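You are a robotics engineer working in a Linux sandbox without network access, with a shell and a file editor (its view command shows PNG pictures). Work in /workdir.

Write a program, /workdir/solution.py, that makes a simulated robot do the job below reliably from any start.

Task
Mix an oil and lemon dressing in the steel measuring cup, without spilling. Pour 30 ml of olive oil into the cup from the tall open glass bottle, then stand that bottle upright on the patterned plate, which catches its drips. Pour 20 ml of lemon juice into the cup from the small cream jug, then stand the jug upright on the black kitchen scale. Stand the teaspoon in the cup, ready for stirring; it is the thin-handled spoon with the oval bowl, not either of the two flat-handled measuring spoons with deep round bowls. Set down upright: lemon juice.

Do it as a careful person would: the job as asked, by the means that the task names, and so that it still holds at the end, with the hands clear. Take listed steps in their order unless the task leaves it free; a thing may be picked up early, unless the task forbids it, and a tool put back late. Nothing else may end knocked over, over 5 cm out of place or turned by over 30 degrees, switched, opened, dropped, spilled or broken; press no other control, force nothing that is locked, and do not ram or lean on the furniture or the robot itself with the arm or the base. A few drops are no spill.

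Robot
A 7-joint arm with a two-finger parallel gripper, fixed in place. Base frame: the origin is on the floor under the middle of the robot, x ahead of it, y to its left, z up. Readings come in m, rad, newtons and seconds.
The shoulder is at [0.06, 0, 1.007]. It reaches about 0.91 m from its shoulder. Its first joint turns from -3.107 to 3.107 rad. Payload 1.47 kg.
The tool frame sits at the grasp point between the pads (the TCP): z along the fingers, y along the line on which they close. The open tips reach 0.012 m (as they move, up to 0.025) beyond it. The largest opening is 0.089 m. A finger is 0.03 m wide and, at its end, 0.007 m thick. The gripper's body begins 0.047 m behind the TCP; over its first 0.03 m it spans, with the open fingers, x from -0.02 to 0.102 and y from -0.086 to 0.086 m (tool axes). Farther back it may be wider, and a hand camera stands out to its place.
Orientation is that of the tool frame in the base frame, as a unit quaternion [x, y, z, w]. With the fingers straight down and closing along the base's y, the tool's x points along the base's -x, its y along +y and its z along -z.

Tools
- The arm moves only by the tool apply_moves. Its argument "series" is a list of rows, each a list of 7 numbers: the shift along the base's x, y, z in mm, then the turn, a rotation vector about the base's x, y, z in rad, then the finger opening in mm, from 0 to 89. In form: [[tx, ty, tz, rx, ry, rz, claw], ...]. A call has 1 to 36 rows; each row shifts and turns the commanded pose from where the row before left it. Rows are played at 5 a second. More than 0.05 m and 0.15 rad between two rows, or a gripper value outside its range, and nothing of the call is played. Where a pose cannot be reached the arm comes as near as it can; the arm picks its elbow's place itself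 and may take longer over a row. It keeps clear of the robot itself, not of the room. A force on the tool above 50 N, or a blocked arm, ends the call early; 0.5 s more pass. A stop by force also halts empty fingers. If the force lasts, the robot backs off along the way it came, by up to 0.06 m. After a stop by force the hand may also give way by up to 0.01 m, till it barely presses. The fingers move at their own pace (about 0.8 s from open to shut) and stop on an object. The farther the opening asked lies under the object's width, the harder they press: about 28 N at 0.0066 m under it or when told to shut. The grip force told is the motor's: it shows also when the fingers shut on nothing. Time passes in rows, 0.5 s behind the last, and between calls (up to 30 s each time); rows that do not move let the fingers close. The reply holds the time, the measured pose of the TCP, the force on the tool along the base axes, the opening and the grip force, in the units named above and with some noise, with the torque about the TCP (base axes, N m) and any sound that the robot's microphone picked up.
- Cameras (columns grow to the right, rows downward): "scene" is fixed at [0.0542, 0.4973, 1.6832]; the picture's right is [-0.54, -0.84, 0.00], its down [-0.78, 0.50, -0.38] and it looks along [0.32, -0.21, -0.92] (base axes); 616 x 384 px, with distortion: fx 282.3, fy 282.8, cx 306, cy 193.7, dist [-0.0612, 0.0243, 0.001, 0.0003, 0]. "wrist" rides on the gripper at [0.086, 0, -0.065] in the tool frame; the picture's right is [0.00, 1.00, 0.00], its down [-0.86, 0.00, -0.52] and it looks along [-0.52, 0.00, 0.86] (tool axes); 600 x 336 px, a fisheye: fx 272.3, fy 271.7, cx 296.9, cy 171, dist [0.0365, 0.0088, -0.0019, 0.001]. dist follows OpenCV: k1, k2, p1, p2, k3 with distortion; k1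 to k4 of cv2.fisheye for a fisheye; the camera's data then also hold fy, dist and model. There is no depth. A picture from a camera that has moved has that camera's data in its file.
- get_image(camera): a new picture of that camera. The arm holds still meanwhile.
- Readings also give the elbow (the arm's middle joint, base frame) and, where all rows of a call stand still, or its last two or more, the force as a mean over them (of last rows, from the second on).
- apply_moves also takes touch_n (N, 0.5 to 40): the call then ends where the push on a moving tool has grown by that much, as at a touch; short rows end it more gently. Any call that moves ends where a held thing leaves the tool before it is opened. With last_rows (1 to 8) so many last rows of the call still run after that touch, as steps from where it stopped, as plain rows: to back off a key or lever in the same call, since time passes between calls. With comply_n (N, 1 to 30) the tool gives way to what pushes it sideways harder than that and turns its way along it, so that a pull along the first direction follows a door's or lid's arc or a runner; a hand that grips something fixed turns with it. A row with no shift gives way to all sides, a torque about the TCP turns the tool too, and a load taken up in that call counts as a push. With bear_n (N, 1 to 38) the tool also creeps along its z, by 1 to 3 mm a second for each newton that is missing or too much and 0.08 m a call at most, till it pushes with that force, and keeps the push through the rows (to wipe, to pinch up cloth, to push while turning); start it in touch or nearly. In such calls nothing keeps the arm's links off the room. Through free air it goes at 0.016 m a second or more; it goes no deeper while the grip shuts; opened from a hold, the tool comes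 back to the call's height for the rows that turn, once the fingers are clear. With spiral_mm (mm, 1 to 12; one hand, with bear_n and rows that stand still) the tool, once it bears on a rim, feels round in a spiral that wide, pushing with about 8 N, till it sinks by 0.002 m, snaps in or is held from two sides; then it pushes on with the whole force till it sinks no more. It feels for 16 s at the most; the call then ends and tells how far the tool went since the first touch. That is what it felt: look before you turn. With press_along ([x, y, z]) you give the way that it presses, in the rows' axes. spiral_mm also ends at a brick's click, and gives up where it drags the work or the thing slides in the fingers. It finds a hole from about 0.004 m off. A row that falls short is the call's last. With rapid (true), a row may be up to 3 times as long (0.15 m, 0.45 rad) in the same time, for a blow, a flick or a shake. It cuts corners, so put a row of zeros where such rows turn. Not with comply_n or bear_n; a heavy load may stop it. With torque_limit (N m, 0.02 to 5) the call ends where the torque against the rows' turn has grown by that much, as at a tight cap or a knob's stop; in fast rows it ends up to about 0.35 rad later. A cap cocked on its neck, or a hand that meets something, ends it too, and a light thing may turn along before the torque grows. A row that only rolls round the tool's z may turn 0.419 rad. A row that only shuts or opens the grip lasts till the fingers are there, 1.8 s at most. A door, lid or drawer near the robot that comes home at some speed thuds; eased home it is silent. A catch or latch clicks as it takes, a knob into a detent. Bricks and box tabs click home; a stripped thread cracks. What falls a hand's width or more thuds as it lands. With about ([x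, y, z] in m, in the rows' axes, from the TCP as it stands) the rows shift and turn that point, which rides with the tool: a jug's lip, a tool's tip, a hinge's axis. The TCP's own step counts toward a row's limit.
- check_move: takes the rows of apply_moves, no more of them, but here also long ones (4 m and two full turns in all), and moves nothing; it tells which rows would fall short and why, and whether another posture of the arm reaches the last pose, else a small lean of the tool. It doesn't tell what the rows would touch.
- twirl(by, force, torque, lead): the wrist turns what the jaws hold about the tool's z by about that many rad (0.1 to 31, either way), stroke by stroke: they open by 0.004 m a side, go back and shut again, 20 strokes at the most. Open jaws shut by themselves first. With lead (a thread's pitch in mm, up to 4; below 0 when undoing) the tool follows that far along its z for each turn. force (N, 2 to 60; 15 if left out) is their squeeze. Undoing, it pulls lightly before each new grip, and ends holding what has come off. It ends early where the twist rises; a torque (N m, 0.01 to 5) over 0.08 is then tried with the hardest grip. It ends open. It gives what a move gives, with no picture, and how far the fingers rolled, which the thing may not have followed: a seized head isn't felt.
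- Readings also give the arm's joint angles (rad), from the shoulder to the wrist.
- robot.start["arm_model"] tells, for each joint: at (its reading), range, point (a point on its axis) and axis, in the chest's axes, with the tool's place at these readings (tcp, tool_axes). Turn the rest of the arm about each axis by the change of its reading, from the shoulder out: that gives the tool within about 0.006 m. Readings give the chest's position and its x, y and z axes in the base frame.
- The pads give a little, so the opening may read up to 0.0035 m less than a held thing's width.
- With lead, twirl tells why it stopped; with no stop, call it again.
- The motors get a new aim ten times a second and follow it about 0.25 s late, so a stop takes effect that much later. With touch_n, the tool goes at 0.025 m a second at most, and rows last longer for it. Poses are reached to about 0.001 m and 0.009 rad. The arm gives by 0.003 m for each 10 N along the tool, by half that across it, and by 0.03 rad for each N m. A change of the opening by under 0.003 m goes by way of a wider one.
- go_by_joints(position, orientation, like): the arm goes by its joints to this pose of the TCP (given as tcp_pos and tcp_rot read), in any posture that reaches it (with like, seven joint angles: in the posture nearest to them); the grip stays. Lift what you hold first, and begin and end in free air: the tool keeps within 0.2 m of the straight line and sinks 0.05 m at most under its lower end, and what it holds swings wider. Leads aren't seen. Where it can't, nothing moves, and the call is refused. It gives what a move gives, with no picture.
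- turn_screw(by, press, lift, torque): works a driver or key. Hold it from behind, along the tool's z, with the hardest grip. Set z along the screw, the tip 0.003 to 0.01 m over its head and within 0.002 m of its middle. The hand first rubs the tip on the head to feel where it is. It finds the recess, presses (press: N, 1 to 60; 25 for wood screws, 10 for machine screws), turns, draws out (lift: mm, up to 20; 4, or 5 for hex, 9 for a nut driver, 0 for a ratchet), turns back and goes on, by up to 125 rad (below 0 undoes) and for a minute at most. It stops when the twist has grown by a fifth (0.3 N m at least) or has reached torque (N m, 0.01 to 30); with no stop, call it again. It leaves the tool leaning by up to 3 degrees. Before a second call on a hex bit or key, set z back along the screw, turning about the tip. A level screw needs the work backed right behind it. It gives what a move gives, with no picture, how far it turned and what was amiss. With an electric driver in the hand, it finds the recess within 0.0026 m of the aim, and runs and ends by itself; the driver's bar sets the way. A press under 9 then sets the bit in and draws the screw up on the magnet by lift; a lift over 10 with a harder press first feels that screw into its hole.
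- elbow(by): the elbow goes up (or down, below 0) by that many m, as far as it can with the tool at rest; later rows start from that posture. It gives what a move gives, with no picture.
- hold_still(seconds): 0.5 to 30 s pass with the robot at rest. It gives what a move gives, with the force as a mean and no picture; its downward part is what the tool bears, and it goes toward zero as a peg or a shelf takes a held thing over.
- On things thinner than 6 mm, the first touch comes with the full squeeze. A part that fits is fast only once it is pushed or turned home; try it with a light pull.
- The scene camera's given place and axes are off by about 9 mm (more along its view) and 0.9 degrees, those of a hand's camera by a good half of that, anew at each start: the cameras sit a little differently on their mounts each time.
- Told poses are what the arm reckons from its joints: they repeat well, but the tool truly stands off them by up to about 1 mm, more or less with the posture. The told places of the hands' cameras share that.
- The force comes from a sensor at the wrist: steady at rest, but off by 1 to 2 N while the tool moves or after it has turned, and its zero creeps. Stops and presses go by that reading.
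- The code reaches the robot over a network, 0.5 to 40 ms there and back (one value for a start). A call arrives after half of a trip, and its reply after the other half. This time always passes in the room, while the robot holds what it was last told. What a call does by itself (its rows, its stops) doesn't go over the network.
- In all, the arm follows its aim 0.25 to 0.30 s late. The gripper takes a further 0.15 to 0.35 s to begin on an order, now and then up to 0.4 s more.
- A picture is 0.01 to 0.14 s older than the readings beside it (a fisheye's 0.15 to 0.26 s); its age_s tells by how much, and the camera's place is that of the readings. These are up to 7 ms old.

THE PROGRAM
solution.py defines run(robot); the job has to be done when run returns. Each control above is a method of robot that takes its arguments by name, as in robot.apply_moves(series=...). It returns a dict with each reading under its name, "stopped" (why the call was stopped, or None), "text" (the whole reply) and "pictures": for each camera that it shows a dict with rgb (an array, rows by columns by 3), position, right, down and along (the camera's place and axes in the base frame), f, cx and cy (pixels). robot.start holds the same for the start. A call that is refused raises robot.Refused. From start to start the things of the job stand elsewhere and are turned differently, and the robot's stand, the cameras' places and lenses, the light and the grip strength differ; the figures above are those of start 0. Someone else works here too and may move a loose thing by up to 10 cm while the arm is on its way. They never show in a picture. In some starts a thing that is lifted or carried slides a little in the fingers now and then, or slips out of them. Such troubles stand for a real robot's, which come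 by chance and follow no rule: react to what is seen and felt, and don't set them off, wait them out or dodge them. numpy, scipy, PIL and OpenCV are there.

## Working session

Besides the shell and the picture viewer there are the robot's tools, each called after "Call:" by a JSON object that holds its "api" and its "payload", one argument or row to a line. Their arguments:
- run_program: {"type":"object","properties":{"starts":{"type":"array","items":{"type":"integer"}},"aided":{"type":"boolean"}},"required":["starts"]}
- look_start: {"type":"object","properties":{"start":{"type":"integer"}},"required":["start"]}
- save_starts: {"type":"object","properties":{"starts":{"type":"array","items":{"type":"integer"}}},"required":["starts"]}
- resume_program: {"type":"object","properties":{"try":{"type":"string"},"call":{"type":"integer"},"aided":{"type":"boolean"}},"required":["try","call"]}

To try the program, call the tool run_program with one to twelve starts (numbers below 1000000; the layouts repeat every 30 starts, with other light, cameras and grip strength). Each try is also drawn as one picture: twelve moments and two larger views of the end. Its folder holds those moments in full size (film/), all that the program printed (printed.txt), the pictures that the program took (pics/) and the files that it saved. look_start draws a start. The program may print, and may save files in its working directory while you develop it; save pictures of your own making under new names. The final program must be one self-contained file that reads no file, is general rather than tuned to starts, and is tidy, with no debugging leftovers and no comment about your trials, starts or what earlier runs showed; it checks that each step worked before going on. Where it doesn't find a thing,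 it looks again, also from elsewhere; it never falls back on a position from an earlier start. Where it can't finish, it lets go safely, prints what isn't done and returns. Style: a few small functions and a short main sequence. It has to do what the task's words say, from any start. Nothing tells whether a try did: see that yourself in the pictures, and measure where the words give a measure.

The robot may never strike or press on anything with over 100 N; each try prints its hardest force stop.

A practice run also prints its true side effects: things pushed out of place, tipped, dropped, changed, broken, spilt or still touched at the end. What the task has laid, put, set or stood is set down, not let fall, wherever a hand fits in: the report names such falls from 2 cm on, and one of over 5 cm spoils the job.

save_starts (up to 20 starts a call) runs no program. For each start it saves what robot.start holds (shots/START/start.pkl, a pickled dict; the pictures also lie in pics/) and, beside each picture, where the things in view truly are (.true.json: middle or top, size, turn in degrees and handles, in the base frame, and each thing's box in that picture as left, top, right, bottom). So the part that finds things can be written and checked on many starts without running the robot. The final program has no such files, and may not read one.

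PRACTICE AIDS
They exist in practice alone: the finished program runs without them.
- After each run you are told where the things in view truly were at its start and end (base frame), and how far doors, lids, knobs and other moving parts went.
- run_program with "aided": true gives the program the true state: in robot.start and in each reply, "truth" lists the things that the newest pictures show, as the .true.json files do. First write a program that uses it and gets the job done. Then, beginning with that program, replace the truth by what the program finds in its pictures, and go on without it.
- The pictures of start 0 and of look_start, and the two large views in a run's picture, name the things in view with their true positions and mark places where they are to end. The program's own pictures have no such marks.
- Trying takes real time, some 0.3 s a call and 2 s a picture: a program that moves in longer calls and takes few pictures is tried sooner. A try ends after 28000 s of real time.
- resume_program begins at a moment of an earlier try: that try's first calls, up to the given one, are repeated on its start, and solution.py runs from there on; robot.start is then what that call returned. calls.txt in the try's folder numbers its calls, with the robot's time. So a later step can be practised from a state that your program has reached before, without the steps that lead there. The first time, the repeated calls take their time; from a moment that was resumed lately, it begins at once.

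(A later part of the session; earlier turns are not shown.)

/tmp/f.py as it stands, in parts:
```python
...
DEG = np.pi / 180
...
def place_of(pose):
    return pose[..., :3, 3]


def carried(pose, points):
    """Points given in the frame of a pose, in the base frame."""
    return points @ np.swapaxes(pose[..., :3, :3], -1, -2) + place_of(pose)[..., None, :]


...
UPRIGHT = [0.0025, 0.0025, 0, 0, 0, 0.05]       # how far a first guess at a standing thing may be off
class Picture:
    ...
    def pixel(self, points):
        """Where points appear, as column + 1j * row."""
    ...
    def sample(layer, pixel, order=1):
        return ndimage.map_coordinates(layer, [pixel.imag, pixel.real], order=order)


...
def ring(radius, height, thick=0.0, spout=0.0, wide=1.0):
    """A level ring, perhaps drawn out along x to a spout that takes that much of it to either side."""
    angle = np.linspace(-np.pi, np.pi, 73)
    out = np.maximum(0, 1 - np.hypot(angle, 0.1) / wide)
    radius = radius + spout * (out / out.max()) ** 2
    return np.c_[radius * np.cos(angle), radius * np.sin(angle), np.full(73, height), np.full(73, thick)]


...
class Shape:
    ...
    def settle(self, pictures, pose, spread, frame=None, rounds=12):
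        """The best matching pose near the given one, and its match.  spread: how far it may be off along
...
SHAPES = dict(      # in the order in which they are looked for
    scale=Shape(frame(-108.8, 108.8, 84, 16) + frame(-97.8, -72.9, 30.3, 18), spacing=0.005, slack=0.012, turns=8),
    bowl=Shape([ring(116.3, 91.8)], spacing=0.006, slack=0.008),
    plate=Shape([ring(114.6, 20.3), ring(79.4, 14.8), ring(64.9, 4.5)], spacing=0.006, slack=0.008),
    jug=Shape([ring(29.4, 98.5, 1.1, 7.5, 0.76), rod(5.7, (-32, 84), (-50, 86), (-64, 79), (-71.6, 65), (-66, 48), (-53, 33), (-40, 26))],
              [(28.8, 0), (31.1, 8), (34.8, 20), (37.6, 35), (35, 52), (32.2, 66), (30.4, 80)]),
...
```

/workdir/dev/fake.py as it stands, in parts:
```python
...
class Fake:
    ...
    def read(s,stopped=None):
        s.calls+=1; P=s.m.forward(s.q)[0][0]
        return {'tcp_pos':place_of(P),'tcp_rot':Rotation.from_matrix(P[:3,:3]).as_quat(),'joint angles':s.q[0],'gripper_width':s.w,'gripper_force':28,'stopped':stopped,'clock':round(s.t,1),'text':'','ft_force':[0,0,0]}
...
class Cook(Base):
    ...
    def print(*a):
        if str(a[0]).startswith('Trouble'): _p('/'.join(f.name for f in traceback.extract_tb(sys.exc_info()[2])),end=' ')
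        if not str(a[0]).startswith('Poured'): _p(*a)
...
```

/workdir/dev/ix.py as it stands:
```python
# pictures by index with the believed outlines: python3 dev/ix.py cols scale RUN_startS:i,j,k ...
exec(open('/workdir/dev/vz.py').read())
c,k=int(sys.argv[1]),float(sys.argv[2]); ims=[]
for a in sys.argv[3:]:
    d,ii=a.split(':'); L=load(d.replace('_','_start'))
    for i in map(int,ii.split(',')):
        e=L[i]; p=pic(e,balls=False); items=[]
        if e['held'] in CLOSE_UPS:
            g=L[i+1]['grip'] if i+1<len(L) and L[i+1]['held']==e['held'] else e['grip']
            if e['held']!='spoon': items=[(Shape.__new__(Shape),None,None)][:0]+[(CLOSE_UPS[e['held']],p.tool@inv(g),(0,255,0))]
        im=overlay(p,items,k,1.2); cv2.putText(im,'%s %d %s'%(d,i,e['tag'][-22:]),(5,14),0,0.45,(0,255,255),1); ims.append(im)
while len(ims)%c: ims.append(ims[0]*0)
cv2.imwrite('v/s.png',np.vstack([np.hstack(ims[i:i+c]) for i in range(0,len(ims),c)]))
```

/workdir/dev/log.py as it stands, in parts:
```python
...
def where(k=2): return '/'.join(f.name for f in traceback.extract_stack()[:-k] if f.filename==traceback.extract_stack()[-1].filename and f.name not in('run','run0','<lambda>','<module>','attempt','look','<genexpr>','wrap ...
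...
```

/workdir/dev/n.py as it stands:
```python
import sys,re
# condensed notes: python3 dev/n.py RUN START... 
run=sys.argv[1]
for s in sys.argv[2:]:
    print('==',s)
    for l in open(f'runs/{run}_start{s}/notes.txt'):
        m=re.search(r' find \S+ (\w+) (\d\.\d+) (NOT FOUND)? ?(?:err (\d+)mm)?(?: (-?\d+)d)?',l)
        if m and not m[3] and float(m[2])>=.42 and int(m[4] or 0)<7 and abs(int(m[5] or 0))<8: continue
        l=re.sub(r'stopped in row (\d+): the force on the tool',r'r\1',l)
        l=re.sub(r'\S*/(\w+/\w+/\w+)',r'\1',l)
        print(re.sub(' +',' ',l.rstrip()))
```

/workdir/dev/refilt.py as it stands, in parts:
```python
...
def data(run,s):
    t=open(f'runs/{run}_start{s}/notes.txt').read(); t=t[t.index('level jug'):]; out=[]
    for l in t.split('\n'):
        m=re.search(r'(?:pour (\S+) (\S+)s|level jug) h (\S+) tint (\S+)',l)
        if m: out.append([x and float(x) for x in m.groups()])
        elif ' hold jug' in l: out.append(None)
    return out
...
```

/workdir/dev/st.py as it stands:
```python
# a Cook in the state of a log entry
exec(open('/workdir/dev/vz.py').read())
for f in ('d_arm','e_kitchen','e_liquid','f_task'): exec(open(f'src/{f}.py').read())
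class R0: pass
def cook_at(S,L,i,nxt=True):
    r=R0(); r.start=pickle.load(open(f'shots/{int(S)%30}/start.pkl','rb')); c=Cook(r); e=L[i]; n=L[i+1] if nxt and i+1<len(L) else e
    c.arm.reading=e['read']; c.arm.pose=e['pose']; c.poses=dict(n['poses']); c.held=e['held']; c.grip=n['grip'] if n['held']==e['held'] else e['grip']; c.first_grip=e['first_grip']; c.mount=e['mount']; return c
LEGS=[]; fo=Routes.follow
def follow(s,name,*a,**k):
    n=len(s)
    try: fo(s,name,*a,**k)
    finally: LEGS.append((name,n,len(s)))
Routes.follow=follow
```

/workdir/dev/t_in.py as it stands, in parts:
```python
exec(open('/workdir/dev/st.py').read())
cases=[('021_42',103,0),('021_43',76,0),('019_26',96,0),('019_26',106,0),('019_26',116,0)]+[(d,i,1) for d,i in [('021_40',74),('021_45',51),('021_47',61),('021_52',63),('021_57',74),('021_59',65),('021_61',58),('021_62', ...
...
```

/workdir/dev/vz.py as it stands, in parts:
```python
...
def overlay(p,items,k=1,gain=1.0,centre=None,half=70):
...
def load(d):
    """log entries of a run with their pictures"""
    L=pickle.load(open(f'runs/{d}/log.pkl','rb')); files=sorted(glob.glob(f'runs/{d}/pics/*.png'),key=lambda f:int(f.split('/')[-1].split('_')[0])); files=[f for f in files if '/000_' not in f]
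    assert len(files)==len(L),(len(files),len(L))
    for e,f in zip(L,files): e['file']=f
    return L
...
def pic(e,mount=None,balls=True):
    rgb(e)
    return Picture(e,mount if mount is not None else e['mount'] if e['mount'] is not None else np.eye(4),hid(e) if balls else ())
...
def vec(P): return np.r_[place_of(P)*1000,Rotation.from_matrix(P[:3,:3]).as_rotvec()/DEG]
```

Call:
{"api": "run_program", "payload": {
  "starts": [90,93,96,97,98,99,71,74,76,78,83,86]
}}

```text
start 90: the program ran to its end; ended at 671 s after 306 calls; force stops 0; side effects: none; picture: runs/022_start90/film.png
truly, at the start (base frame, m): olive oil bottle middle [0.443, 0.084, 1.034], turned 69.0 degrees; steel measuring cup middle [0.352, 0.181, 0.932], turned -59.0 degrees; salad plate middle [0.317, 0.667, 0.911], turned 120.0 degrees; lemon juice jug middle [0.047, 0.535, 0.95], turned -116.0 degrees; kitchen scale pan top [0.582, 0.582, 0.918], turned -45.0 degrees; teaspoon middle [0.59, 0.236, 0.907], turned -127.0 degrees; big measuring spoon middle [0.394, 0.327, 0.909], turned -45.0 degrees
truly, at the end (base frame, m): olive oil bottle middle [0.319, 0.67, 1.039], turned 96.0 degrees; steel measuring cup middle [0.352, 0.181, 0.932], turned -59.0 degrees; salad plate middle [0.317, 0.667, 0.911], turned 120.0 degrees; lemon juice jug middle [0.562, 0.575, 0.968], turned -176.0 degrees; kitchen scale pan top [0.582, 0.582, 0.918], turned -45.0 degrees; teaspoon middle [0.366, 0.197, 0.955], turned -82.0 degrees; big measuring spoon middle [0.394, 0.327, 0.909], turned -45.0 degrees; small measuring spoon middle [0.436, 0.37, 0.906], turned -45.0 degrees
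truly, parts that move: kitchen scale tare button slides from 0 (shut) to 2 (open) mm: -0 at the start, -0 to -0 on the way, -0 at the end
Trouble: the cup is not to be seen where it was.
Trouble: the arm stopped: it found no way there; nothing moved.
Poured about 29 ml of oil and 19 ml of lemon juice.

start 93: the program ran to its end; ended at 408 s after 194 calls; force stops 0; side effects: none; picture: runs/022_start93/film.png
truly, at the start (base frame, m): olive oil bottle middle [0.304, 0.106, 1.034], turned -38.0 degrees; steel measuring cup middle [0.194, 0.309, 0.932], turned 33.0 degrees; salad plate middle [0.265, 0.654, 0.911], turned -45.0 degrees; lemon juice jug middle [0.015, 0.591, 0.95], turned -92.0 degrees; kitchen scale pan top [0.582, 0.66, 0.918], turned -45.0 degrees; teaspoon middle [0.525, 0.26, 0.907], turned -19.0 degrees
truly, at the end (base frame, m): olive oil bottle middle [0.266, 0.655, 1.039], turned -30.0 degrees; steel measuring cup middle [0.194, 0.309, 0.932], turned 33.0 degrees; salad plate middle [0.265, 0.654, 0.911], turned -45.0 degrees; lemon juice jug middle [0.558, 0.657, 0.968], turned 167.0 degrees; kitchen scale pan top [0.582, 0.66, 0.918], turned -45.0 degrees; teaspoon middle [0.182, 0.327, 0.953], turned -22.0 degrees; big measuring spoon middle [0.394, 0.405, 0.909], turned -45.0 degrees; small measuring spoon middle [0.436, 0.448, 0.906], turned -45.0 degrees
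truly, parts that move: kitchen scale tare button slides from 0 (shut) to 2 (open) mm: -0 at the start, -0 to -0 on the way, -0 at the end
Poured about 29 ml of oil and 19 ml of lemon juice.

start 96: the program ran to its end; ended at 677 s after 316 calls; force stops 0; side effects: none; picture: runs/022_start96/film.png
truly, at the start (base frame, m): olive oil bottle middle [0.438, -0.352, 1.034], turned 37.0 degrees; steel measuring cup middle [0.427, -0.138, 0.932], turned -58.0 degrees; salad plate middle [0.733, 0.312, 0.911], turned -3.0 degrees; lemon juice jug middle [0.438, 0.151, 0.95], turned -147.0 degrees; kitchen scale pan top [0.878, 0.024, 0.918], turned -90.0 degrees; teaspoon middle [0.615, -0.222, 0.907], turned -150.0 degrees; big measuring spoon middle [0.565, -0.024, 0.909], turned -90.0 degrees; small measuring spoon middle [0.625, -0.023, 0.906], turned -90.0 degrees; radish sprout middle [0.675, -0.407, 0.914], turned -152.0 degrees
truly, at the end (base frame, m): olive oil bottle middle [0.732, 0.311, 1.039], turned 157.0 degrees; steel measuring cup middle [0.427, -0.138, 0.932], turned -58.0 degrees; salad plate middle [0.733, 0.312, 0.911], turned -3.0 degrees; lemon juice jug middle [0.865, 0.007, 0.968], turned -102.0 degrees; kitchen scale pan top [0.878, 0.024, 0.918], turned -90.0 degrees; teaspoon middle [0.448, -0.129, 0.953], turned -120.0 degrees; big measuring spoon middle [0.565, -0.024, 0.909], turned -90.0 degrees; small measuring spoon middle [0.625, -0.023, 0.906], turned -90.0 degrees; kitchen scale tare button middle [0.774, -0.031, 0.919], slid to -0.0 (shut 0.0, open 0.002); salt dish middle [0.78, -0.14, 0.923], turned -90.0 degrees
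truly, parts that move: kitchen scale tare button slides from 0 (shut) to 2 (open) mm: -0 at the start, -0 to -0 on the way, -0 at the end
Trouble: the cup is not to be seen where it was.
Trouble: the cup is not to be seen where it was.
Poured about 29 ml of oil and 20 ml of lemon juice.

start 97: the program ran to its end; ended at 534 s after 245 calls; force stops 0; side effects: none; picture: runs/022_start97/film.png
truly, at the start (base frame, m): olive oil bottle middle [0.037, -0.602, 1.034], turned -39.0 degrees; steel measuring cup middle [0.113, -0.371, 0.932], turned -41.0 degrees; salad plate middle [0.576, -0.343, 0.911], turned -135.0 degrees; lemon juice jug middle [0.418, -0.137, 0.95], turned -150.0 degrees; kitchen scale pan top [0.582, -0.66, 0.918], turned -135.0 degrees; teaspoon middle [0.204, -0.647, 0.907], turned -169.0 degrees; big measuring spoon middle [0.327, -0.472, 0.909], turned -135.0 degrees; small measuring spoon middle [0.37, -0.514, 0.906], turned -135.0 degrees
truly, at the end (base frame, m): olive oil bottle middle [0.575, -0.344, 1.039], turned 33.0 degrees; steel measuring cup middle [0.113, -0.371, 0.932], turned -41.0 degrees; salad plate middle [0.576, -0.343, 0.911], turned -135.0 degrees; lemon juice jug middle [0.56, -0.667, 0.968], turned -125.0 degrees; kitchen scale pan top [0.582, -0.66, 0.918], turned -135.0 degrees; teaspoon middle [0.151, -0.381, 0.953], turned -179.0 degrees; big measuring spoon middle [0.327, -0.472, 0.909], turned -135.0 degrees; small measuring spoon middle [0.37, -0.514, 0.906], turned -135.0 degrees
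truly, parts that move: top drawer slides from 0 (shut) to 475 (open) mm: 0 at the start, 0 to 0 on the way, 0 at the end; kitchen scale tare button slides from 0 (shut) to 2 (open) mm: -0 at the start, -0 to -0 on the way, -0 at the end; second drawer slides from 0 (shut) to 475 (open) mm: 0 at the start, 0 to 0 on the way, 0 at the end
Trouble: the spoon is nowhere to be seen.
Trouble: the spoon is nowhere to be seen.
Trouble: the arm stopped: it found no way there; nothing moved.
Poured about 30 ml of oil and 20 ml of lemon juice.

start 98: the program ran to its end; ended at 430 s after 206 calls; force stops 0; side effects: none; picture: runs/022_start98/film.png
truly, at the start (base frame, m): olive oil bottle middle [0.612, 0.077, 1.034], turned 114.0 degrees; steel measuring cup middle [0.286, 0.211, 0.932], turned -145.0 degrees; salad plate middle [0.286, 0.681, 0.911], turned -44.0 degrees; lemon juice jug middle [0.017, 0.473, 0.95], turned -158.0 degrees; kitchen scale pan top [0.591, 0.651, 0.918], turned -45.0 degrees; teaspoon middle [0.562, 0.202, 0.907], turned 41.0 degrees
truly, at the end (base frame, m): olive oil bottle middle [0.291, 0.682, 1.039], turned -160.0 degrees; steel measuring cup middle [0.286, 0.211, 0.932], turned -145.0 degrees; salad plate middle [0.286, 0.681, 0.911], turned -44.0 degrees; lemon juice jug middle [0.566, 0.646, 0.968], turned 167.0 degrees; kitchen scale pan top [0.591, 0.651, 0.918], turned -45.0 degrees; teaspoon middle [0.268, 0.173, 0.955], turned 102.0 degrees; big measuring spoon middle [0.403, 0.396, 0.909], turned -45.0 degrees; small measuring spoon middle [0.445, 0.438, 0.906], turned -45.0 degrees
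truly, parts that move: kitchen scale tare button slides from 0 (shut) to 2 (open) mm: -0 at the start, -0 to -0 on the way, -0 at the end
Poured about 29 ml of oil and 19 ml of lemon juice.

start 99: the program ran to its end; ended at 515 s after 232 calls; force stops 0; side effects: none; picture: runs/022_start99/film.png
truly, at the start (base frame, m): olive oil bottle middle [0.525, -0.014, 1.034], turned -168.0 degrees; steel measuring cup middle [0.361, 0.13, 0.932], turned -101.0 degrees; salad plate middle [0.234, 0.62, 0.911], turned -52.0 degrees; lemon juice jug middle [0.07, 0.425, 0.95], turned -6.0 degrees; kitchen scale pan top [0.578, 0.663, 0.918], turned -45.0 degrees; teaspoon middle [0.519, 0.228, 0.907], turned 127.0 degrees
truly, at the end (base frame, m): olive oil bottle middle [0.258, 0.603, 1.039], turned -110.0 degrees; steel measuring cup middle [0.361, 0.13, 0.932], turned -101.0 degrees; salad plate middle [0.234, 0.62, 0.911], turned -52.0 degrees; lemon juice jug middle [0.552, 0.653, 0.968], turned 177.0 degrees; kitchen scale pan top [0.578, 0.663, 0.918], turned -45.0 degrees; teaspoon middle [0.374, 0.094, 0.953], turned 128.0 degrees; big measuring spoon middle [0.391, 0.408, 0.909], turned -45.0 degrees
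truly, parts that move: kitchen scale tare button slides from 0 (shut) to 2 (open) mm: -0 at the start, -0 to -0 on the way, -0 at the end; top drawer slides from 0 (shut) to 475 (open) mm: 0 at the start, 0 to 0 on the way, 0 at the end; second drawer slides from 0 (shut) to 475 (open) mm: 0 at the start, 0 to 0 on the way, 0 at the end
Poured about 30 ml of oil and 21 ml of lemon juice.

start 71: the program ran to its end; ended at 653 s after 301 calls; force stops 0; side effects: none; picture: runs/022_start71/film.png
truly, at the start (base frame, m): olive oil bottle middle [0.504, 0.025, 1.034], turned -71.0 degrees; steel measuring cup middle [0.353, 0.134, 0.932], turned -94.0 degrees; salad plate middle [0.28, 0.635, 0.911], turned -145.0 degrees; lemon juice jug middle [0.003, 0.574, 0.95], turned 149.0 degrees; kitchen scale pan top [0.586, 0.586, 0.918], turned -45.0 degrees; teaspoon middle [0.649, 0.268, 0.907], turned 74.0 degrees
truly, at the end (base frame, m): olive oil bottle middle [0.279, 0.637, 1.039], turned -29.0 degrees; steel measuring cup middle [0.353, 0.134, 0.932], turned -94.0 degrees; salad plate middle [0.28, 0.635, 0.911], turned -145.0 degrees; lemon juice jug middle [0.559, 0.574, 0.968], turned -178.0 degrees; kitchen scale pan top [0.586, 0.586, 0.918], turned -45.0 degrees; teaspoon middle [0.351, 0.088, 0.955], turned 109.0 degrees; big measuring spoon middle [0.398, 0.331, 0.909], turned -45.0 degrees; small measuring spoon middle [0.441, 0.374, 0.906], turned -45.0 degrees
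truly, parts that move: kitchen scale tare button slides from 0 (shut) to 2 (open) mm: -0 at the start, -0 to -0 on the way, -0 at the end; top drawer slides from 0 (shut) to 475 (open) mm: 0 at the start, 0 to 0 on the way, 0 at the end
Trouble: the arm has no clear way.
Trouble: the fingers did not close on the spoon.
Poured about 29 ml of oil and 19 ml of lemon juice.

start 74: the program ran to its end; ended at 450 s after 215 calls; force stops 0; side effects: none; picture: runs/022_start74/film.png
truly, at the start (base frame, m): olive oil bottle middle [0.412, 0.036, 1.034], turned 121.0 degrees; steel measuring cup middle [0.22, 0.263, 0.932], turned 93.0 degrees; salad plate middle [0.274, 0.61, 0.911], turned -123.0 degrees; lemon juice jug middle [0.096, 0.408, 0.95], turned -112.0 degrees; kitchen scale pan top [0.572, 0.572, 0.918], turned -45.0 degrees; teaspoon middle [0.6, 0.265, 0.907], turned 5.0 degrees; big measuring spoon middle [0.384, 0.317, 0.909], turned -45.0 degrees; small measuring spoon middle [0.426, 0.36, 0.906], turned -45.0 degrees
truly, at the end (base frame, m): olive oil bottle middle [0.271, 0.611, 1.039], turned 115.0 degrees; steel measuring cup middle [0.22, 0.263, 0.932], turned 93.0 degrees; salad plate middle [0.274, 0.61, 0.911], turned -123.0 degrees; lemon juice jug middle [0.545, 0.574, 0.968], turned 150.0 degrees; kitchen scale pan top [0.572, 0.572, 0.918], turned -45.0 degrees; teaspoon middle [0.189, 0.271, 0.956], turned 37.0 degrees; big measuring spoon middle [0.384, 0.317, 0.909], turned -45.0 degrees; small measuring spoon middle [0.426, 0.36, 0.906], turned -45.0 degrees; kitchen scale tare button middle [0.537, 0.46, 0.919], slid to -0.0 (shut 0.0, open 0.002)
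truly, parts that move: kitchen scale tare button slides from 0 (shut) to 2 (open) mm: -0 at the start, -0 to -0 on the way, -0 at the end
Poured about 29 ml of oil and 20 ml of lemon juice.

start 76: the program ran to its end; ended at 600 s after 291 calls; force stops 0; side effects: none; picture: runs/022_start76/film.png
truly, at the start (base frame, m): olive oil bottle middle [0.353, -0.616, 1.034], turned 123.0 degrees; steel measuring cup middle [0.32, -0.329, 0.932], turned 26.0 degrees; salad plate middle [0.69, 0.094, 0.911], turned -119.0 degrees; lemon juice jug middle [0.403, -0.083, 0.95], turned 82.0 degrees; kitchen scale pan top [0.878, -0.185, 0.918], turned -90.0 degrees; teaspoon middle [0.57, -0.45, 0.907], turned 88.0 degrees
truly, at the end (base frame, m): olive oil bottle middle [0.689, 0.095, 1.039], turned -158.0 degrees; steel measuring cup middle [0.32, -0.329, 0.932], turned 26.0 degrees; salad plate middle [0.69, 0.094, 0.911], turned -119.0 degrees; lemon juice jug middle [0.858, -0.198, 0.968], turned -114.0 degrees; kitchen scale pan top [0.878, -0.185, 0.918], turned -90.0 degrees; teaspoon middle [0.319, -0.351, 0.957], turned 60.0 degrees; big measuring spoon middle [0.565, -0.233, 0.909], turned -90.0 degrees; small measuring spoon middle [0.625, -0.232, 0.906], turned -90.0 degrees
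truly, parts that move: kitchen scale tare button slides from 0 (shut) to 2 (open) mm: -0 at the start, -0 to -0 on the way, -0 at the end; top drawer slides from 0 (shut) to 475 (open) mm: 0 at the start, 0 to 0 on the way, 0 at the end
Trouble: the bottle has slid too far in the fingers.
Poured about 29 ml of oil and 20 ml of lemon juice.

start 78: the program ran to its end; ended at 458 s after 227 calls; force stops 0; side effects: none; picture: runs/022_start78/film.png
truly, at the start (base frame, m): olive oil bottle middle [0.435, -0.147, 1.034], turned 26.0 degrees; steel measuring cup middle [0.36, 0.11, 0.932], turned -85.0 degrees; salad plate middle [0.632, 0.261, 0.911], turned -99.0 degrees; lemon juice jug middle [0.325, 0.392, 0.95], turned 108.0 degrees; kitchen scale pan top [0.937, 0.05, 0.918], turned -90.0 degrees; teaspoon middle [0.572, -0.125, 0.907], turned 167.0 degrees
truly, at the end (base frame, m): olive oil bottle middle [0.633, 0.26, 1.039], turned 24.0 degrees; steel measuring cup middle [0.36, 0.11, 0.932], turned -85.0 degrees; salad plate middle [0.632, 0.261, 0.911], turned -99.0 degrees; lemon juice jug middle [0.919, 0.067, 0.968], turned 101.0 degrees; kitchen scale pan top [0.937, 0.05, 0.918], turned -90.0 degrees; teaspoon middle [0.381, 0.075, 0.954], turned 152.0 degrees; big measuring spoon middle [0.624, 0.002, 0.909], turned -90.0 degrees; small measuring spoon middle [0.684, 0.003, 0.906], turned -90.0 degrees
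truly, parts that move: kitchen scale tare button slides from 0 (shut) to 2 (open) mm: -0 at the start, -0 to -0 on the way, -0 at the end; top drawer slides from 0 (shut) to 475 (open) mm: 0 at the start, 0 to 0 on the way, 0 at the end; second drawer slides from 0 (shut) to 475 (open) mm: 0 at the start, 0 to 0 on the way, 0 at the end
Poured about 30 ml of oil and 19 ml of lemon juice.

start 83: the program ran to its end; ended at 471 s after 229 calls; force stops 0; side effects: none; picture: runs/022_start83/film.png
truly, at the start (base frame, m): olive oil bottle middle [0.535, -0.054, 1.034], turned 87.0 degrees; steel measuring cup middle [0.472, 0.113, 0.932], turned 72.0 degrees; salad plate middle [0.26, 0.571, 0.911], turned -45.0 degrees; lemon juice jug middle [0.081, 0.434, 0.95], turned 19.0 degrees; kitchen scale pan top [0.577, 0.577, 0.918], turned -45.0 degrees; teaspoon middle [0.609, 0.25, 0.907], turned 49.0 degrees; big measuring spoon middle [0.389, 0.322, 0.909], turned -45.0 degrees; small measuring spoon middle [0.431, 0.365, 0.906], turned -45.0 degrees; kitchen scale tare button middle [0.542, 0.465, 0.919], slid to -0.0 (shut 0.0, open 0.002)
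truly, at the end (base frame, m): olive oil bottle middle [0.26, 0.571, 1.039], turned 170.0 degrees; steel measuring cup middle [0.472, 0.113, 0.932], turned 72.0 degrees; salad plate middle [0.26, 0.571, 0.911], turned -45.0 degrees; lemon juice jug middle [0.581, 0.558, 0.968], turned -53.0 degrees; kitchen scale pan top [0.577, 0.577, 0.918], turned -45.0 degrees; teaspoon middle [0.475, 0.102, 0.953], turned 86.0 degrees; big measuring spoon middle [0.389, 0.322, 0.909], turned -45.0 degrees; radish sprout middle [0.738, 0.129, 0.914], turned -107.0 degrees; grey bowl middle [0.766, 0.101, 0.946], turned -45.0 degrees; lettuce leaf middle [0.752, 0.073, 0.918], turned -37.0 degrees; small measuring spoon middle [0.431, 0.365, 0.906], turned -45.0 degrees; pak choi leaf middle [0.774, 0.139, 0.911], turned -174.0 degrees; pak choi leaf middle [0.782, 0.07, 0.911], turned 32.0 degrees; cress sprig middle [0.806, 0.106, 0.917], turned 102.0 degrees
truly, parts that move: kitchen scale tare button slides from 0 (shut) to 2 (open) mm: -0 at the start, -0 to -0 on the way, -0 at the end; top drawer slides from 0 (shut) to 475 (open) mm: 0 at the start, 0 to 0 on the way, 0 at the end
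Poured about 29 ml of oil and 20 ml of lemon juice.

start 86: the program ran to its end; ended at 444 s after 214 calls; force stops 0; side effects: none; picture: runs/022_start86/film.png
truly, at the start (base frame, m): olive oil bottle middle [0.355, -0.453, 1.034], turned 67.0 degrees; steel measuring cup middle [0.375, -0.191, 0.932], turned -2.0 degrees; salad plate middle [0.565, 0.22, 0.911], turned -90.0 degrees; lemon juice jug middle [0.341, 0.35, 0.95], turned -20.0 degrees; kitchen scale pan top [0.793, 0.0, 0.918], turned -90.0 degrees; teaspoon middle [0.648, -0.274, 0.907], turned 149.0 degrees; big measuring spoon middle [0.48, -0.048, 0.909], turned -90.0 degrees; small measuring spoon middle [0.54, -0.047, 0.906], turned -90.0 degrees
truly, at the end (base frame, m): olive oil bottle middle [0.567, 0.221, 1.039], turned 161.0 degrees; steel measuring cup middle [0.375, -0.191, 0.932], turned -2.0 degrees; salad plate middle [0.565, 0.22, 0.911], turned -90.0 degrees; lemon juice jug middle [0.777, -0.02, 0.968], turned -110.0 degrees; kitchen scale pan top [0.793, 0.0, 0.918], turned -90.0 degrees; teaspoon middle [0.391, -0.217, 0.953], turned 89.0 degrees; big measuring spoon middle [0.48, -0.048, 0.909], turned -90.0 degrees; small measuring spoon middle [0.54, -0.047, 0.906], turned -90.0 degrees; radish sprout middle [0.59, -0.431, 0.914], turned -152.0 degrees; lettuce leaf middle [0.56, -0.48, 0.918], turned -82.0 degrees; grey bowl middle [0.59, -0.47, 0.946], turned -90.0 degrees; pak choi leaf middle [0.622, -0.449, 0.911], turned 141.0 degrees; kitchen scale tare button middle [0.689, -0.055, 0.919], slid to -0.0 (shut 0.0, open 0.002); pak choi leaf middle [0.579, -0.504, 0.911], turned -13.0 degrees; cress sprig middle [0.621, -0.495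, 0.917], turned 57.0 degrees
truly, parts that move: kitchen scale tare button slides from 0 (shut) to 2 (open) mm: -0 at the start, -0 to -0 on the way, -0 at the end; top drawer slides from 0 (shut) to 475 (open) mm: 0 at the start, 0 to 0 on the way, 0 at the end; second drawer slides from 0 (shut) to 475 (open) mm: 0 at the start, 0 to 0 on the way, 0 at the end
Poured about 29 ml of oil and 19 ml of lemon juice.
```

```bash
cd /workdir; python3 dev/disp.py 022 90 93 96 97 98 99 71 74 76 78 83 86; python3 dev/n.py 022 90 96 97 71 76 | grep -v "pour [0-9]" | grep -v "stop put/let_down" | cut -c1-150
```

```text
== 90
 16 122 find pour/find_again cup 0.29 NOT FOUND
 17 129 find pour/find_again cup 0.33 NOT FOUND
 18 136 find pour/find_again cup 0.40
 20 161 find pour/find_again cup 0.30 NOT FOUND
 21 168 find pour/find_again cup 0.24 NOT FOUND
 22 175 find pour/find_again cup 0.27 NOT FOUND
 22 175 TROUBLE pour/find_again the cup is not to be seen where it was
 24 188 release bottle lean 0.2 height 1.7
 34 251 TROUBLE confirm/look_over/swing the arm stopped: it found no way there; nothing moved
 50 349 hold bottle 0.75 firm dz -5 [ 0.5 -0. 0. ] w 62.6
 50 352 level bottle h 2.90 tint -0.05 -> 0.0+-0.0 onset 83.85+-0.50 tau 3.6
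 59 417 release bottle lean 0.3 height 0.7
 60 425 find release/release/locate bottle 0.36
 61 428 find set_down/confirm plate 0.41
 68 481 level jug h 15.10 tint 0.10 -> 0.0+-0.0 onset 67.12+-1.33 tau 0.9
 85 598 release jug lean 0.2 height 0.4
 90 637 stop pick_up/take/glide r10 [-0.3 0. 0.5]
 94 668 spoon in cup 0.67
== 96
 14 96 find pour/find_again cup 0.38 NOT FOUND
 15 103 find pour/find_again cup 0.35 NOT FOUND
 16 110 find pour/find_again cup 0.29 NOT FOUND
 16 110 TROUBLE pour/find_again the cup is not to be seen where it was
 18 123 release bottle lean 0.2 height 1.1
 29 184 find pour/pick_up/confirm bottle 0.40
 34 217 find pour/find_again cup 0.27 NOT FOUND
 35 224 find pour/find_again cup 0.26 NOT FOUND
 36 230 find pour/find_again cup 0.16 NOT FOUND
 36 230 TROUBLE pour/find_again the cup is not to be seen where it was
 38 242 release bottle lean 0.2 height 1.8
 54 345 find pour/find_again cup 0.32 NOT FOUND
 55 351 find pour/find_again cup 0.41
 56 368 level bottle h 2.50 tint -0.04 -> 0.0+-0.0 onset 83.85+-0.61 tau 3.6
 65 437 release bottle lean 0.3 height -0.2
 66 445 find release/release/locate bottle 0.41
 74 508 level jug h 15.20 tint 0.08 -> 0.0+-0.0 onset 67.08+-1.34 tau 0.9
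 89 611 release jug lean 0.1 height -0.7
 94 644 stop pick_up/take/glide r10 [-0.4 0.1 0.2]
 98 675 spoon in cup 0.67
== 97
 8 19 find survey/identify spoon -0.03 NOT FOUND
 8 19 TROUBLE survey/identify the spoon is nowhere to be seen
 17 66 find survey/identify spoon -0.02 NOT FOUND
 17 66 TROUBLE survey/identify the spoon is nowhere to be seen
 26 113 find survey/identify spoon 0.00
 26 147 TROUBLE confirm/look_over/swing the arm stopped: it found no way there; nothing moved
 40 226 hold bottle 0.68 firm dz 2 [ 0.1 -0. 0. ] w 62.7
 42 244 hold bottle 0.77 firm dz 10 [-1.2 0. 0. ] w 61.2
 42 248 level bottle h 2.70 tint -0.02 -> 0.0+-0.0 onset 83.85+-0.36 tau 3.6
 46 276 hold bottle 0.75 firm dz 13 [-1.5 -0. 0. ] w 61.2
 53 331 release bottle lean 0.4 height 0.2
 54 339 find release/release/locate bottle 0.40
 62 400 hold jug 0.83 firm dz 2 [ 0. -2.6 -1.5] w 71.1
 62 403 level jug h 14.80 tint 0.06 -> 0.0+-0.0 onset 67.13+-1.34 tau 0.9
 69 453 hold jug 0.63 firm dz 5 [-1.5 -2.6 -1.6] w 71.1
 70 460 hold jug 0.73 firm dz 4 [-1.5 -3.2 -1.4] w 70.7
 71 466 hold jug 0.80 firm dz 4 [-1. -3.7 -2.6] w 70.3
 71 466 release jug lean 0.9 height -0.2
 76 501 stop pick_up/take/glide r11 [-0.1 -0.1 0.4]
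 80 531 spoon in cup 0.63
== 71
 11 86 find take/line_up/locate bottle 0.39
 14 103 find pour/find_again cup 0.40
 15 120 level bottle h 3.50 tint -0.04 -> 0.0+-0.0 onset 83.85+-0.35 tau 3.6
 18 137 hold bottle 0.72 firm dz 0 [ 0.2 0. -0. ] w 62.0
 19 148 hold bottle 0.70 firm dz 6 [-0.2 0. -0. ] w 61.2
 20 152 hold bottle 0.73 firm dz 11 [-1.3 0. -0. ] w 61.2
 22 166 hold bottle 0.67 firm dz 16 [-2.7 0. -0. ] w 61.2
 26 202 release bottle lean 0.3 height 1.4
 27 210 find release/release/locate bottle 0.38
 29 218 find pour/pick_up/confirm jug 0.40
 29 218 TROUBLE pick_up/take/plan
 33 259 stop turn_jug/let_down/glide r3 [0.3 0.8 0.7]
 34 259 release jug lean 0.4 height 11.9
 41 321 hold jug 0.70 firm dz 3 [-0.2 -1.1 -0.1] w 72.9
 41 324 level jug h 13.75 tint 0.05 -> 0.0+-0.0 onset 67.10+-1.24 tau 0.9
 50 385 hold jug 0.58 firm dz 7 [ 0.4 -3.8 1.6] w 71.0
 54 418 release jug lean 0.2 height 1.7
 60 453 TROUBLE take/line_up/plan
 69 475 find survey/identify bottle 0.40
 72 533 stop pick_up/take/glide r11 [-0.2 0.1 0.2]
 72 536 TROUBLE stand_spoon/pick_up/take the fingers did not close on the spoon
 84 620 stop pick_up/take/glide r10 [ 0. -0.1 0.4]
 88 650 spoon in cup 0.71
== 76
 13 83 hold bottle 0.34 LOOSE dz 62 [ 0.7 -0. 0. ] w 62.8
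 13 83 TROUBLE pour/need_firm_hold the bottle has slid too far in the fingers
 14 87 hold bottle 0.37 LOOSE dz 62 [ 0.7 -0. 0. ] w 62.8
 15 94 hold bottle 0.38 LOOSE dz 62 [ 0.7 -0. 0. ] w 62.8
 15 94 release bottle lean 0.1 height 0.3
 32 215 level bottle h 4.45 tint -0.02 -> 0.0+-0.0 onset 83.84+-0.49 tau 3.6
 40 271 hold bottle 0.54 firm dz 3 [-1.5 -0. -0. ] w 62.8
 41 283 hold bottle 0.70 firm dz 2 [ 0.3 -0. -0. ] w 62.8
 43 297 release bottle lean 0.2 height 0.8
 46 311 TROUBLE pick_up/take/plan
 50 347 stop turn_jug/let_down/glide r5 [-0.1 0. -2.7]
 51 349 stop turn_jug/let_down/glide r3 [ 0. -0.1 -3.3]
 52 349 release jug lean 0.2 height 6.5
 59 406 level jug h 13.90 tint 0.08 -> 0.0+-0.0 onset 67.10+-1.39 tau 0.9
 65 446 hold jug 0.81 firm dz 4 [ 0.1 -3.3 1. ] w 70.8
 66 451 hold jug 0.78 firm dz 7 [-2.2 -4. 0.9] w 70.4
 67 460 hold jug 0.77 firm dz 8 [-5.7 -4.9 1.6] w 70.0
 74 512 hold jug 0.54 firm dz 10 [-7.6 -5.6 2.8] w 69.6
 76 526 release jug lean 0.4 height -1.1
 81 567 stop pick_up/take/glide r11 [ 0.2 -0.4 0.2]
 85 597 spoon in cup 0.81
```

View /workdir/v/s.png

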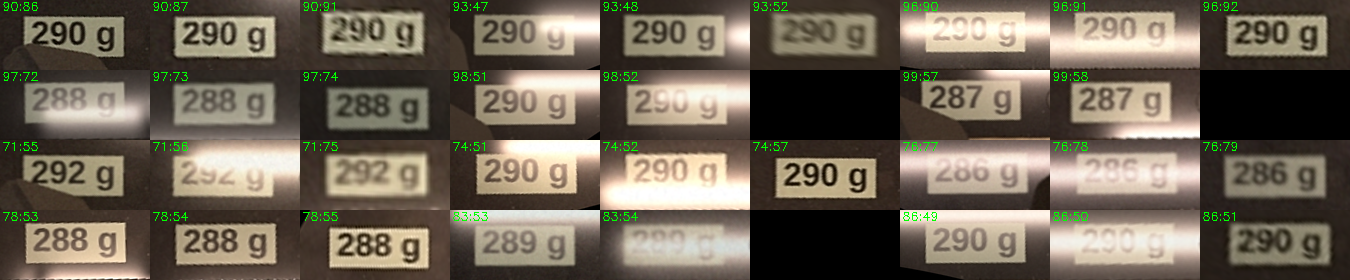

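```bash
cd /workdir; cat > dev/cupv.py <<'EOF'
exec(open('/workdir/dev/st.py').read())
ims=[]
for a in sys.argv[2:]:
    d,ii=a.split(':'); L=load(d.replace('_','_start')); S=d.split('_')[1]
    for i in map(int,ii.split(',')):
        e=L[i]; p=pic(e); n=sys.argv[1]; P=e['poses'][n]; pose,m=SHAPES[n].settle([p],P,UPRIGHT)
        ray=place_of(P)-p.position
        p.data=dict(p.data,rgb=np.where(p.shown[...,None],p.data['rgb'],p.data['rgb']*np.array([.5,.5,1])))
        im=np.vstack([overlay(p,it,2,1.0,place_of(P)+.03*Z,55) for it in ([],[(SHAPES[n],pose,(0,255,0))])]); cv2.putText(im,'%s:%d %.2f d%.2f e%.0f'%(S,i,m,norm(ray),np.arcsin(-ray[2]/norm(ray))/DEG),(3,14),0,.45,(0,255,255),1); ims.append(im)
c=7
while len(ims)%c: ims.append(ims[0]*0)
cv2.imwrite('v/s.png',np.vstack([np.hstack(ims[k:k+c]) for k in range(0,len(ims),c)]))
EOF
python3 dev/cupv.py cup 022_90:16,17,18,20,21,22 022_96:14,15,16,34,35,36,54,55
```

```text
(no output)
```

View /workdir/v/s.png

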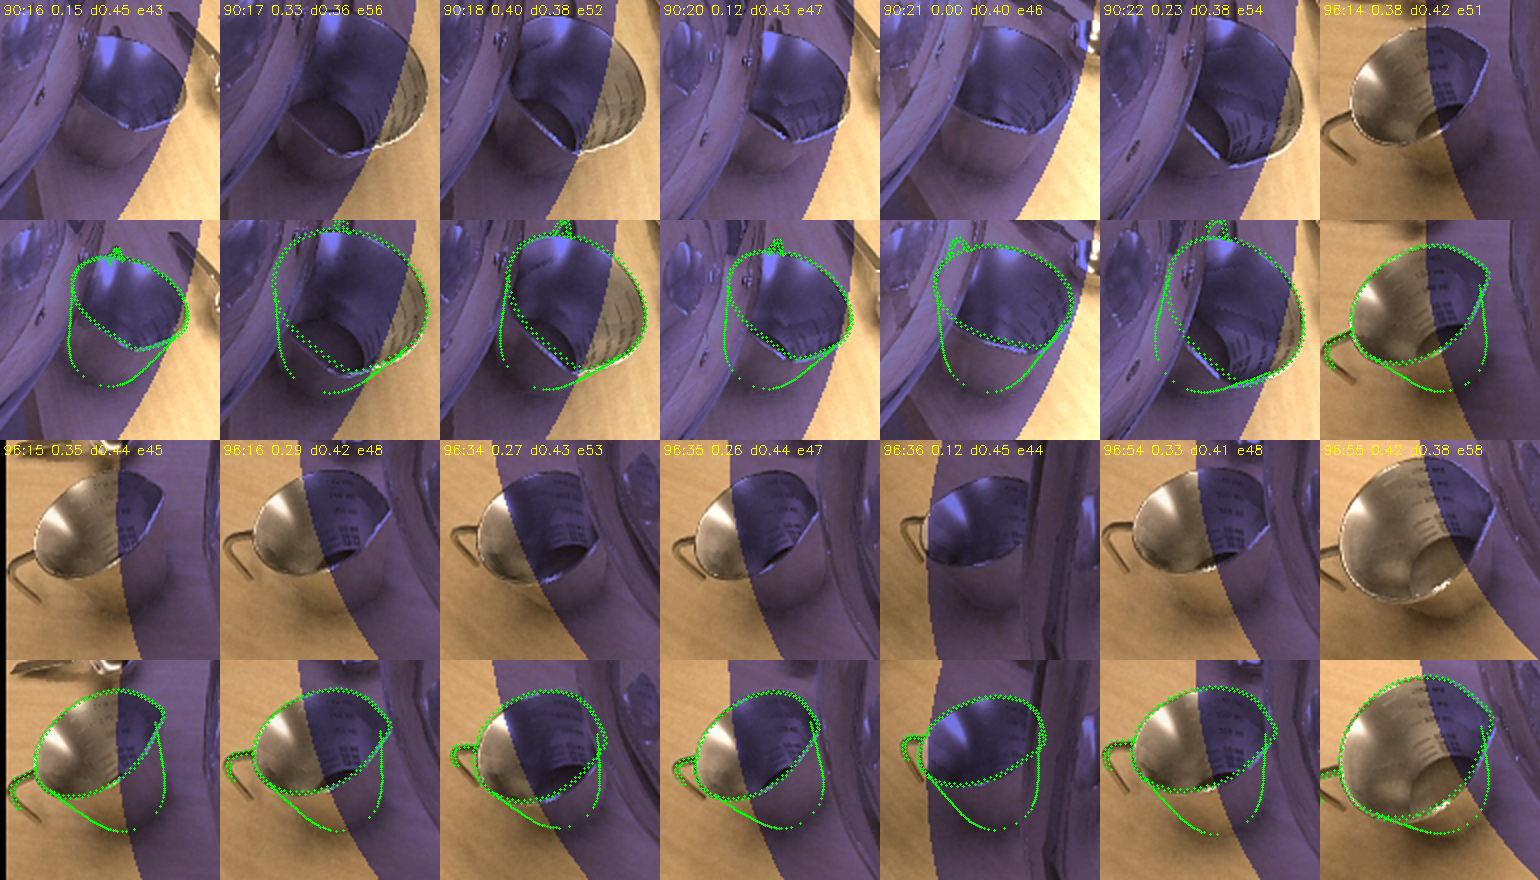

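```bash
cd /workdir && cat > /tmp/a.py <<'EOF'
exec(open('/workdir/dev/st.py').read())
import re
for d in sorted(glob.glob('runs/02[12]_start*')):
    L=load(d[5:]); out=[]
    for i,e in enumerate(L):
        if e['held'] in ('bottle','jug') and ('pour/find_again' in e['tag'] or 'read_cup' in e['tag'] and 'read_cup' not in L[i-1]['tag'] and not any('read_cup' in x['tag'] and x['held']==e['held'] for x in L[i-5:i])):
            p=pic(e); px=p.pixel(carried(e['poses']['cup'],ring(42,64)[:,:3]/1000)); out.append('%s%s%d:%.0f'%(e['held'][0],'D' if 'read_cup' in e['tag'] else '',i,100*p.sample(p.shown,px,0).mean())); e.pop('rgb')
    print(d[5:],vec(L[-1]['mount']).round(1),*out,flush=True)
EOF
python3 /tmp/a.py; python3 dev/ix.py 3 0.85 022_90:16,19,50 022_96:36,55,56
```

```text
021_start40 [ 1.5 -2.4 -0.2 -0.8  0.2 -0.4] b14:100 bD15:82 j43:100 jD44:100
021_start42 [-2.2 -1.6  1.1 -0.2 -0.3 -0.3] b14:100 bD15:78 j38:100 jD39:100
021_start43 [ 0.5  1.2  5.1 -0.5  0.3 -0.2] b14:78 b15:100 bD16:78 j31:100 jD32:100
021_start45 [ 6.2  0.5  2.2 -0.6  0.1 -0.3] b14:62 bD15:56 j32:100 jD33:100
021_start47 [ 1.9  3.1  1.6 -0.1  0.3 -0.2] b14:100 bD15:100 j38:100 jD39:100
021_start52 [ -1.7  -3.3 -10.5  -0.3  -0.    0.1] b14:100 bD15:100 j40:100 jD41:100
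021_start57 [-1.1 -3.1  0.1  0.   0.4  0.1] b14:100 bD15:95 j38:100 jD39:100
021_start59 [-2.   1.2 -1.5 -0.8  0.1  0.2] b14:100 bD15:85 j40:100 jD41:100
021_start61 [-2.9 -2.1  2.9  0.1  0.4 -0. ] b14:100 bD15:71 j32:100 jD33:100
021_start62 [ 0.1 -1.  -7.2  0.  -0.2 -0.6] b14:100 bD15:100 j39:100 jD40:100
021_start64 [-1.7  0.7  4.9  0.   0.3  0.2] b14:100 bD15:64 j38:100 jD39:95
021_start65 [ 5.8 -1.8  2.5 -0.7 -0.3 -0.7] b14:67 bD15:95 j38:100 jD39:100
022_start71 [-0.  -2.6  1.4 -0.3  0.2  0.2] b14:81 bD15:74 j40:100 jD41:100
022_start74 [ 2.2 -2.8 -0.1 -0.5 -0.1  0.3] b14:100 bD15:84 j34:100 jD35:100
022_start76 [-4.1 -1.5  3.6 -0.8 -0.3 -0.2] b31:100 bD32:66 j58:100 jD59:100
022_start78 [-8.3 -0.1  4.8 -0.5  0.1  0.1] b14:100 bD15:53 j36:100 jD37:100
022_start83 [-0.4 -2.9 -0.3 -0.1 -0.  -0.5] b14:100 b15:100 b16:100 bD17:71 j36:100 jD37:100
022_start86 [ 0.5 -3.3  4.5 -0.4 -0.   0. ] b14:100 bD15:71 j32:100 jD33:100
022_start90 [-0.6 -1.  15.4 -0.3  0.4 -0.2] b14:56 bD15:38 b16:12 b17:29 b18:38 b20:12 b21:0 b22:26 b49:49 bD50:58 j67:100 jD68:100
022_start93 [-1.7  0.7  4.6 -0.1  0.1  0.4] b14:100 bD15:67 j34:100 jD35:100
022_start96 [ 3.7  1.   7.6 -0.5 -0.1 -0. ] b14:60 b15:64 b16:49 b34:40 b35:45 b36:19 b54:53 b55:67 bD56:84 j73:100 jD74:100
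022_start97 [-2.9 -2.7 -9.9  0.1 -0.2  0.4] b41:100 bD42:100 j61:100 jD62:100
022_start98 [-1.  -2.5  8.6 -0.5 -0.3 -0.1] b14:74 bD15:60 j34:100 jD35:100
022_start99 [ 0.9  1.4  2.8 -0.1  0.1 -0.4] b14:100 bD15:75 j44:100 jD45:100
```

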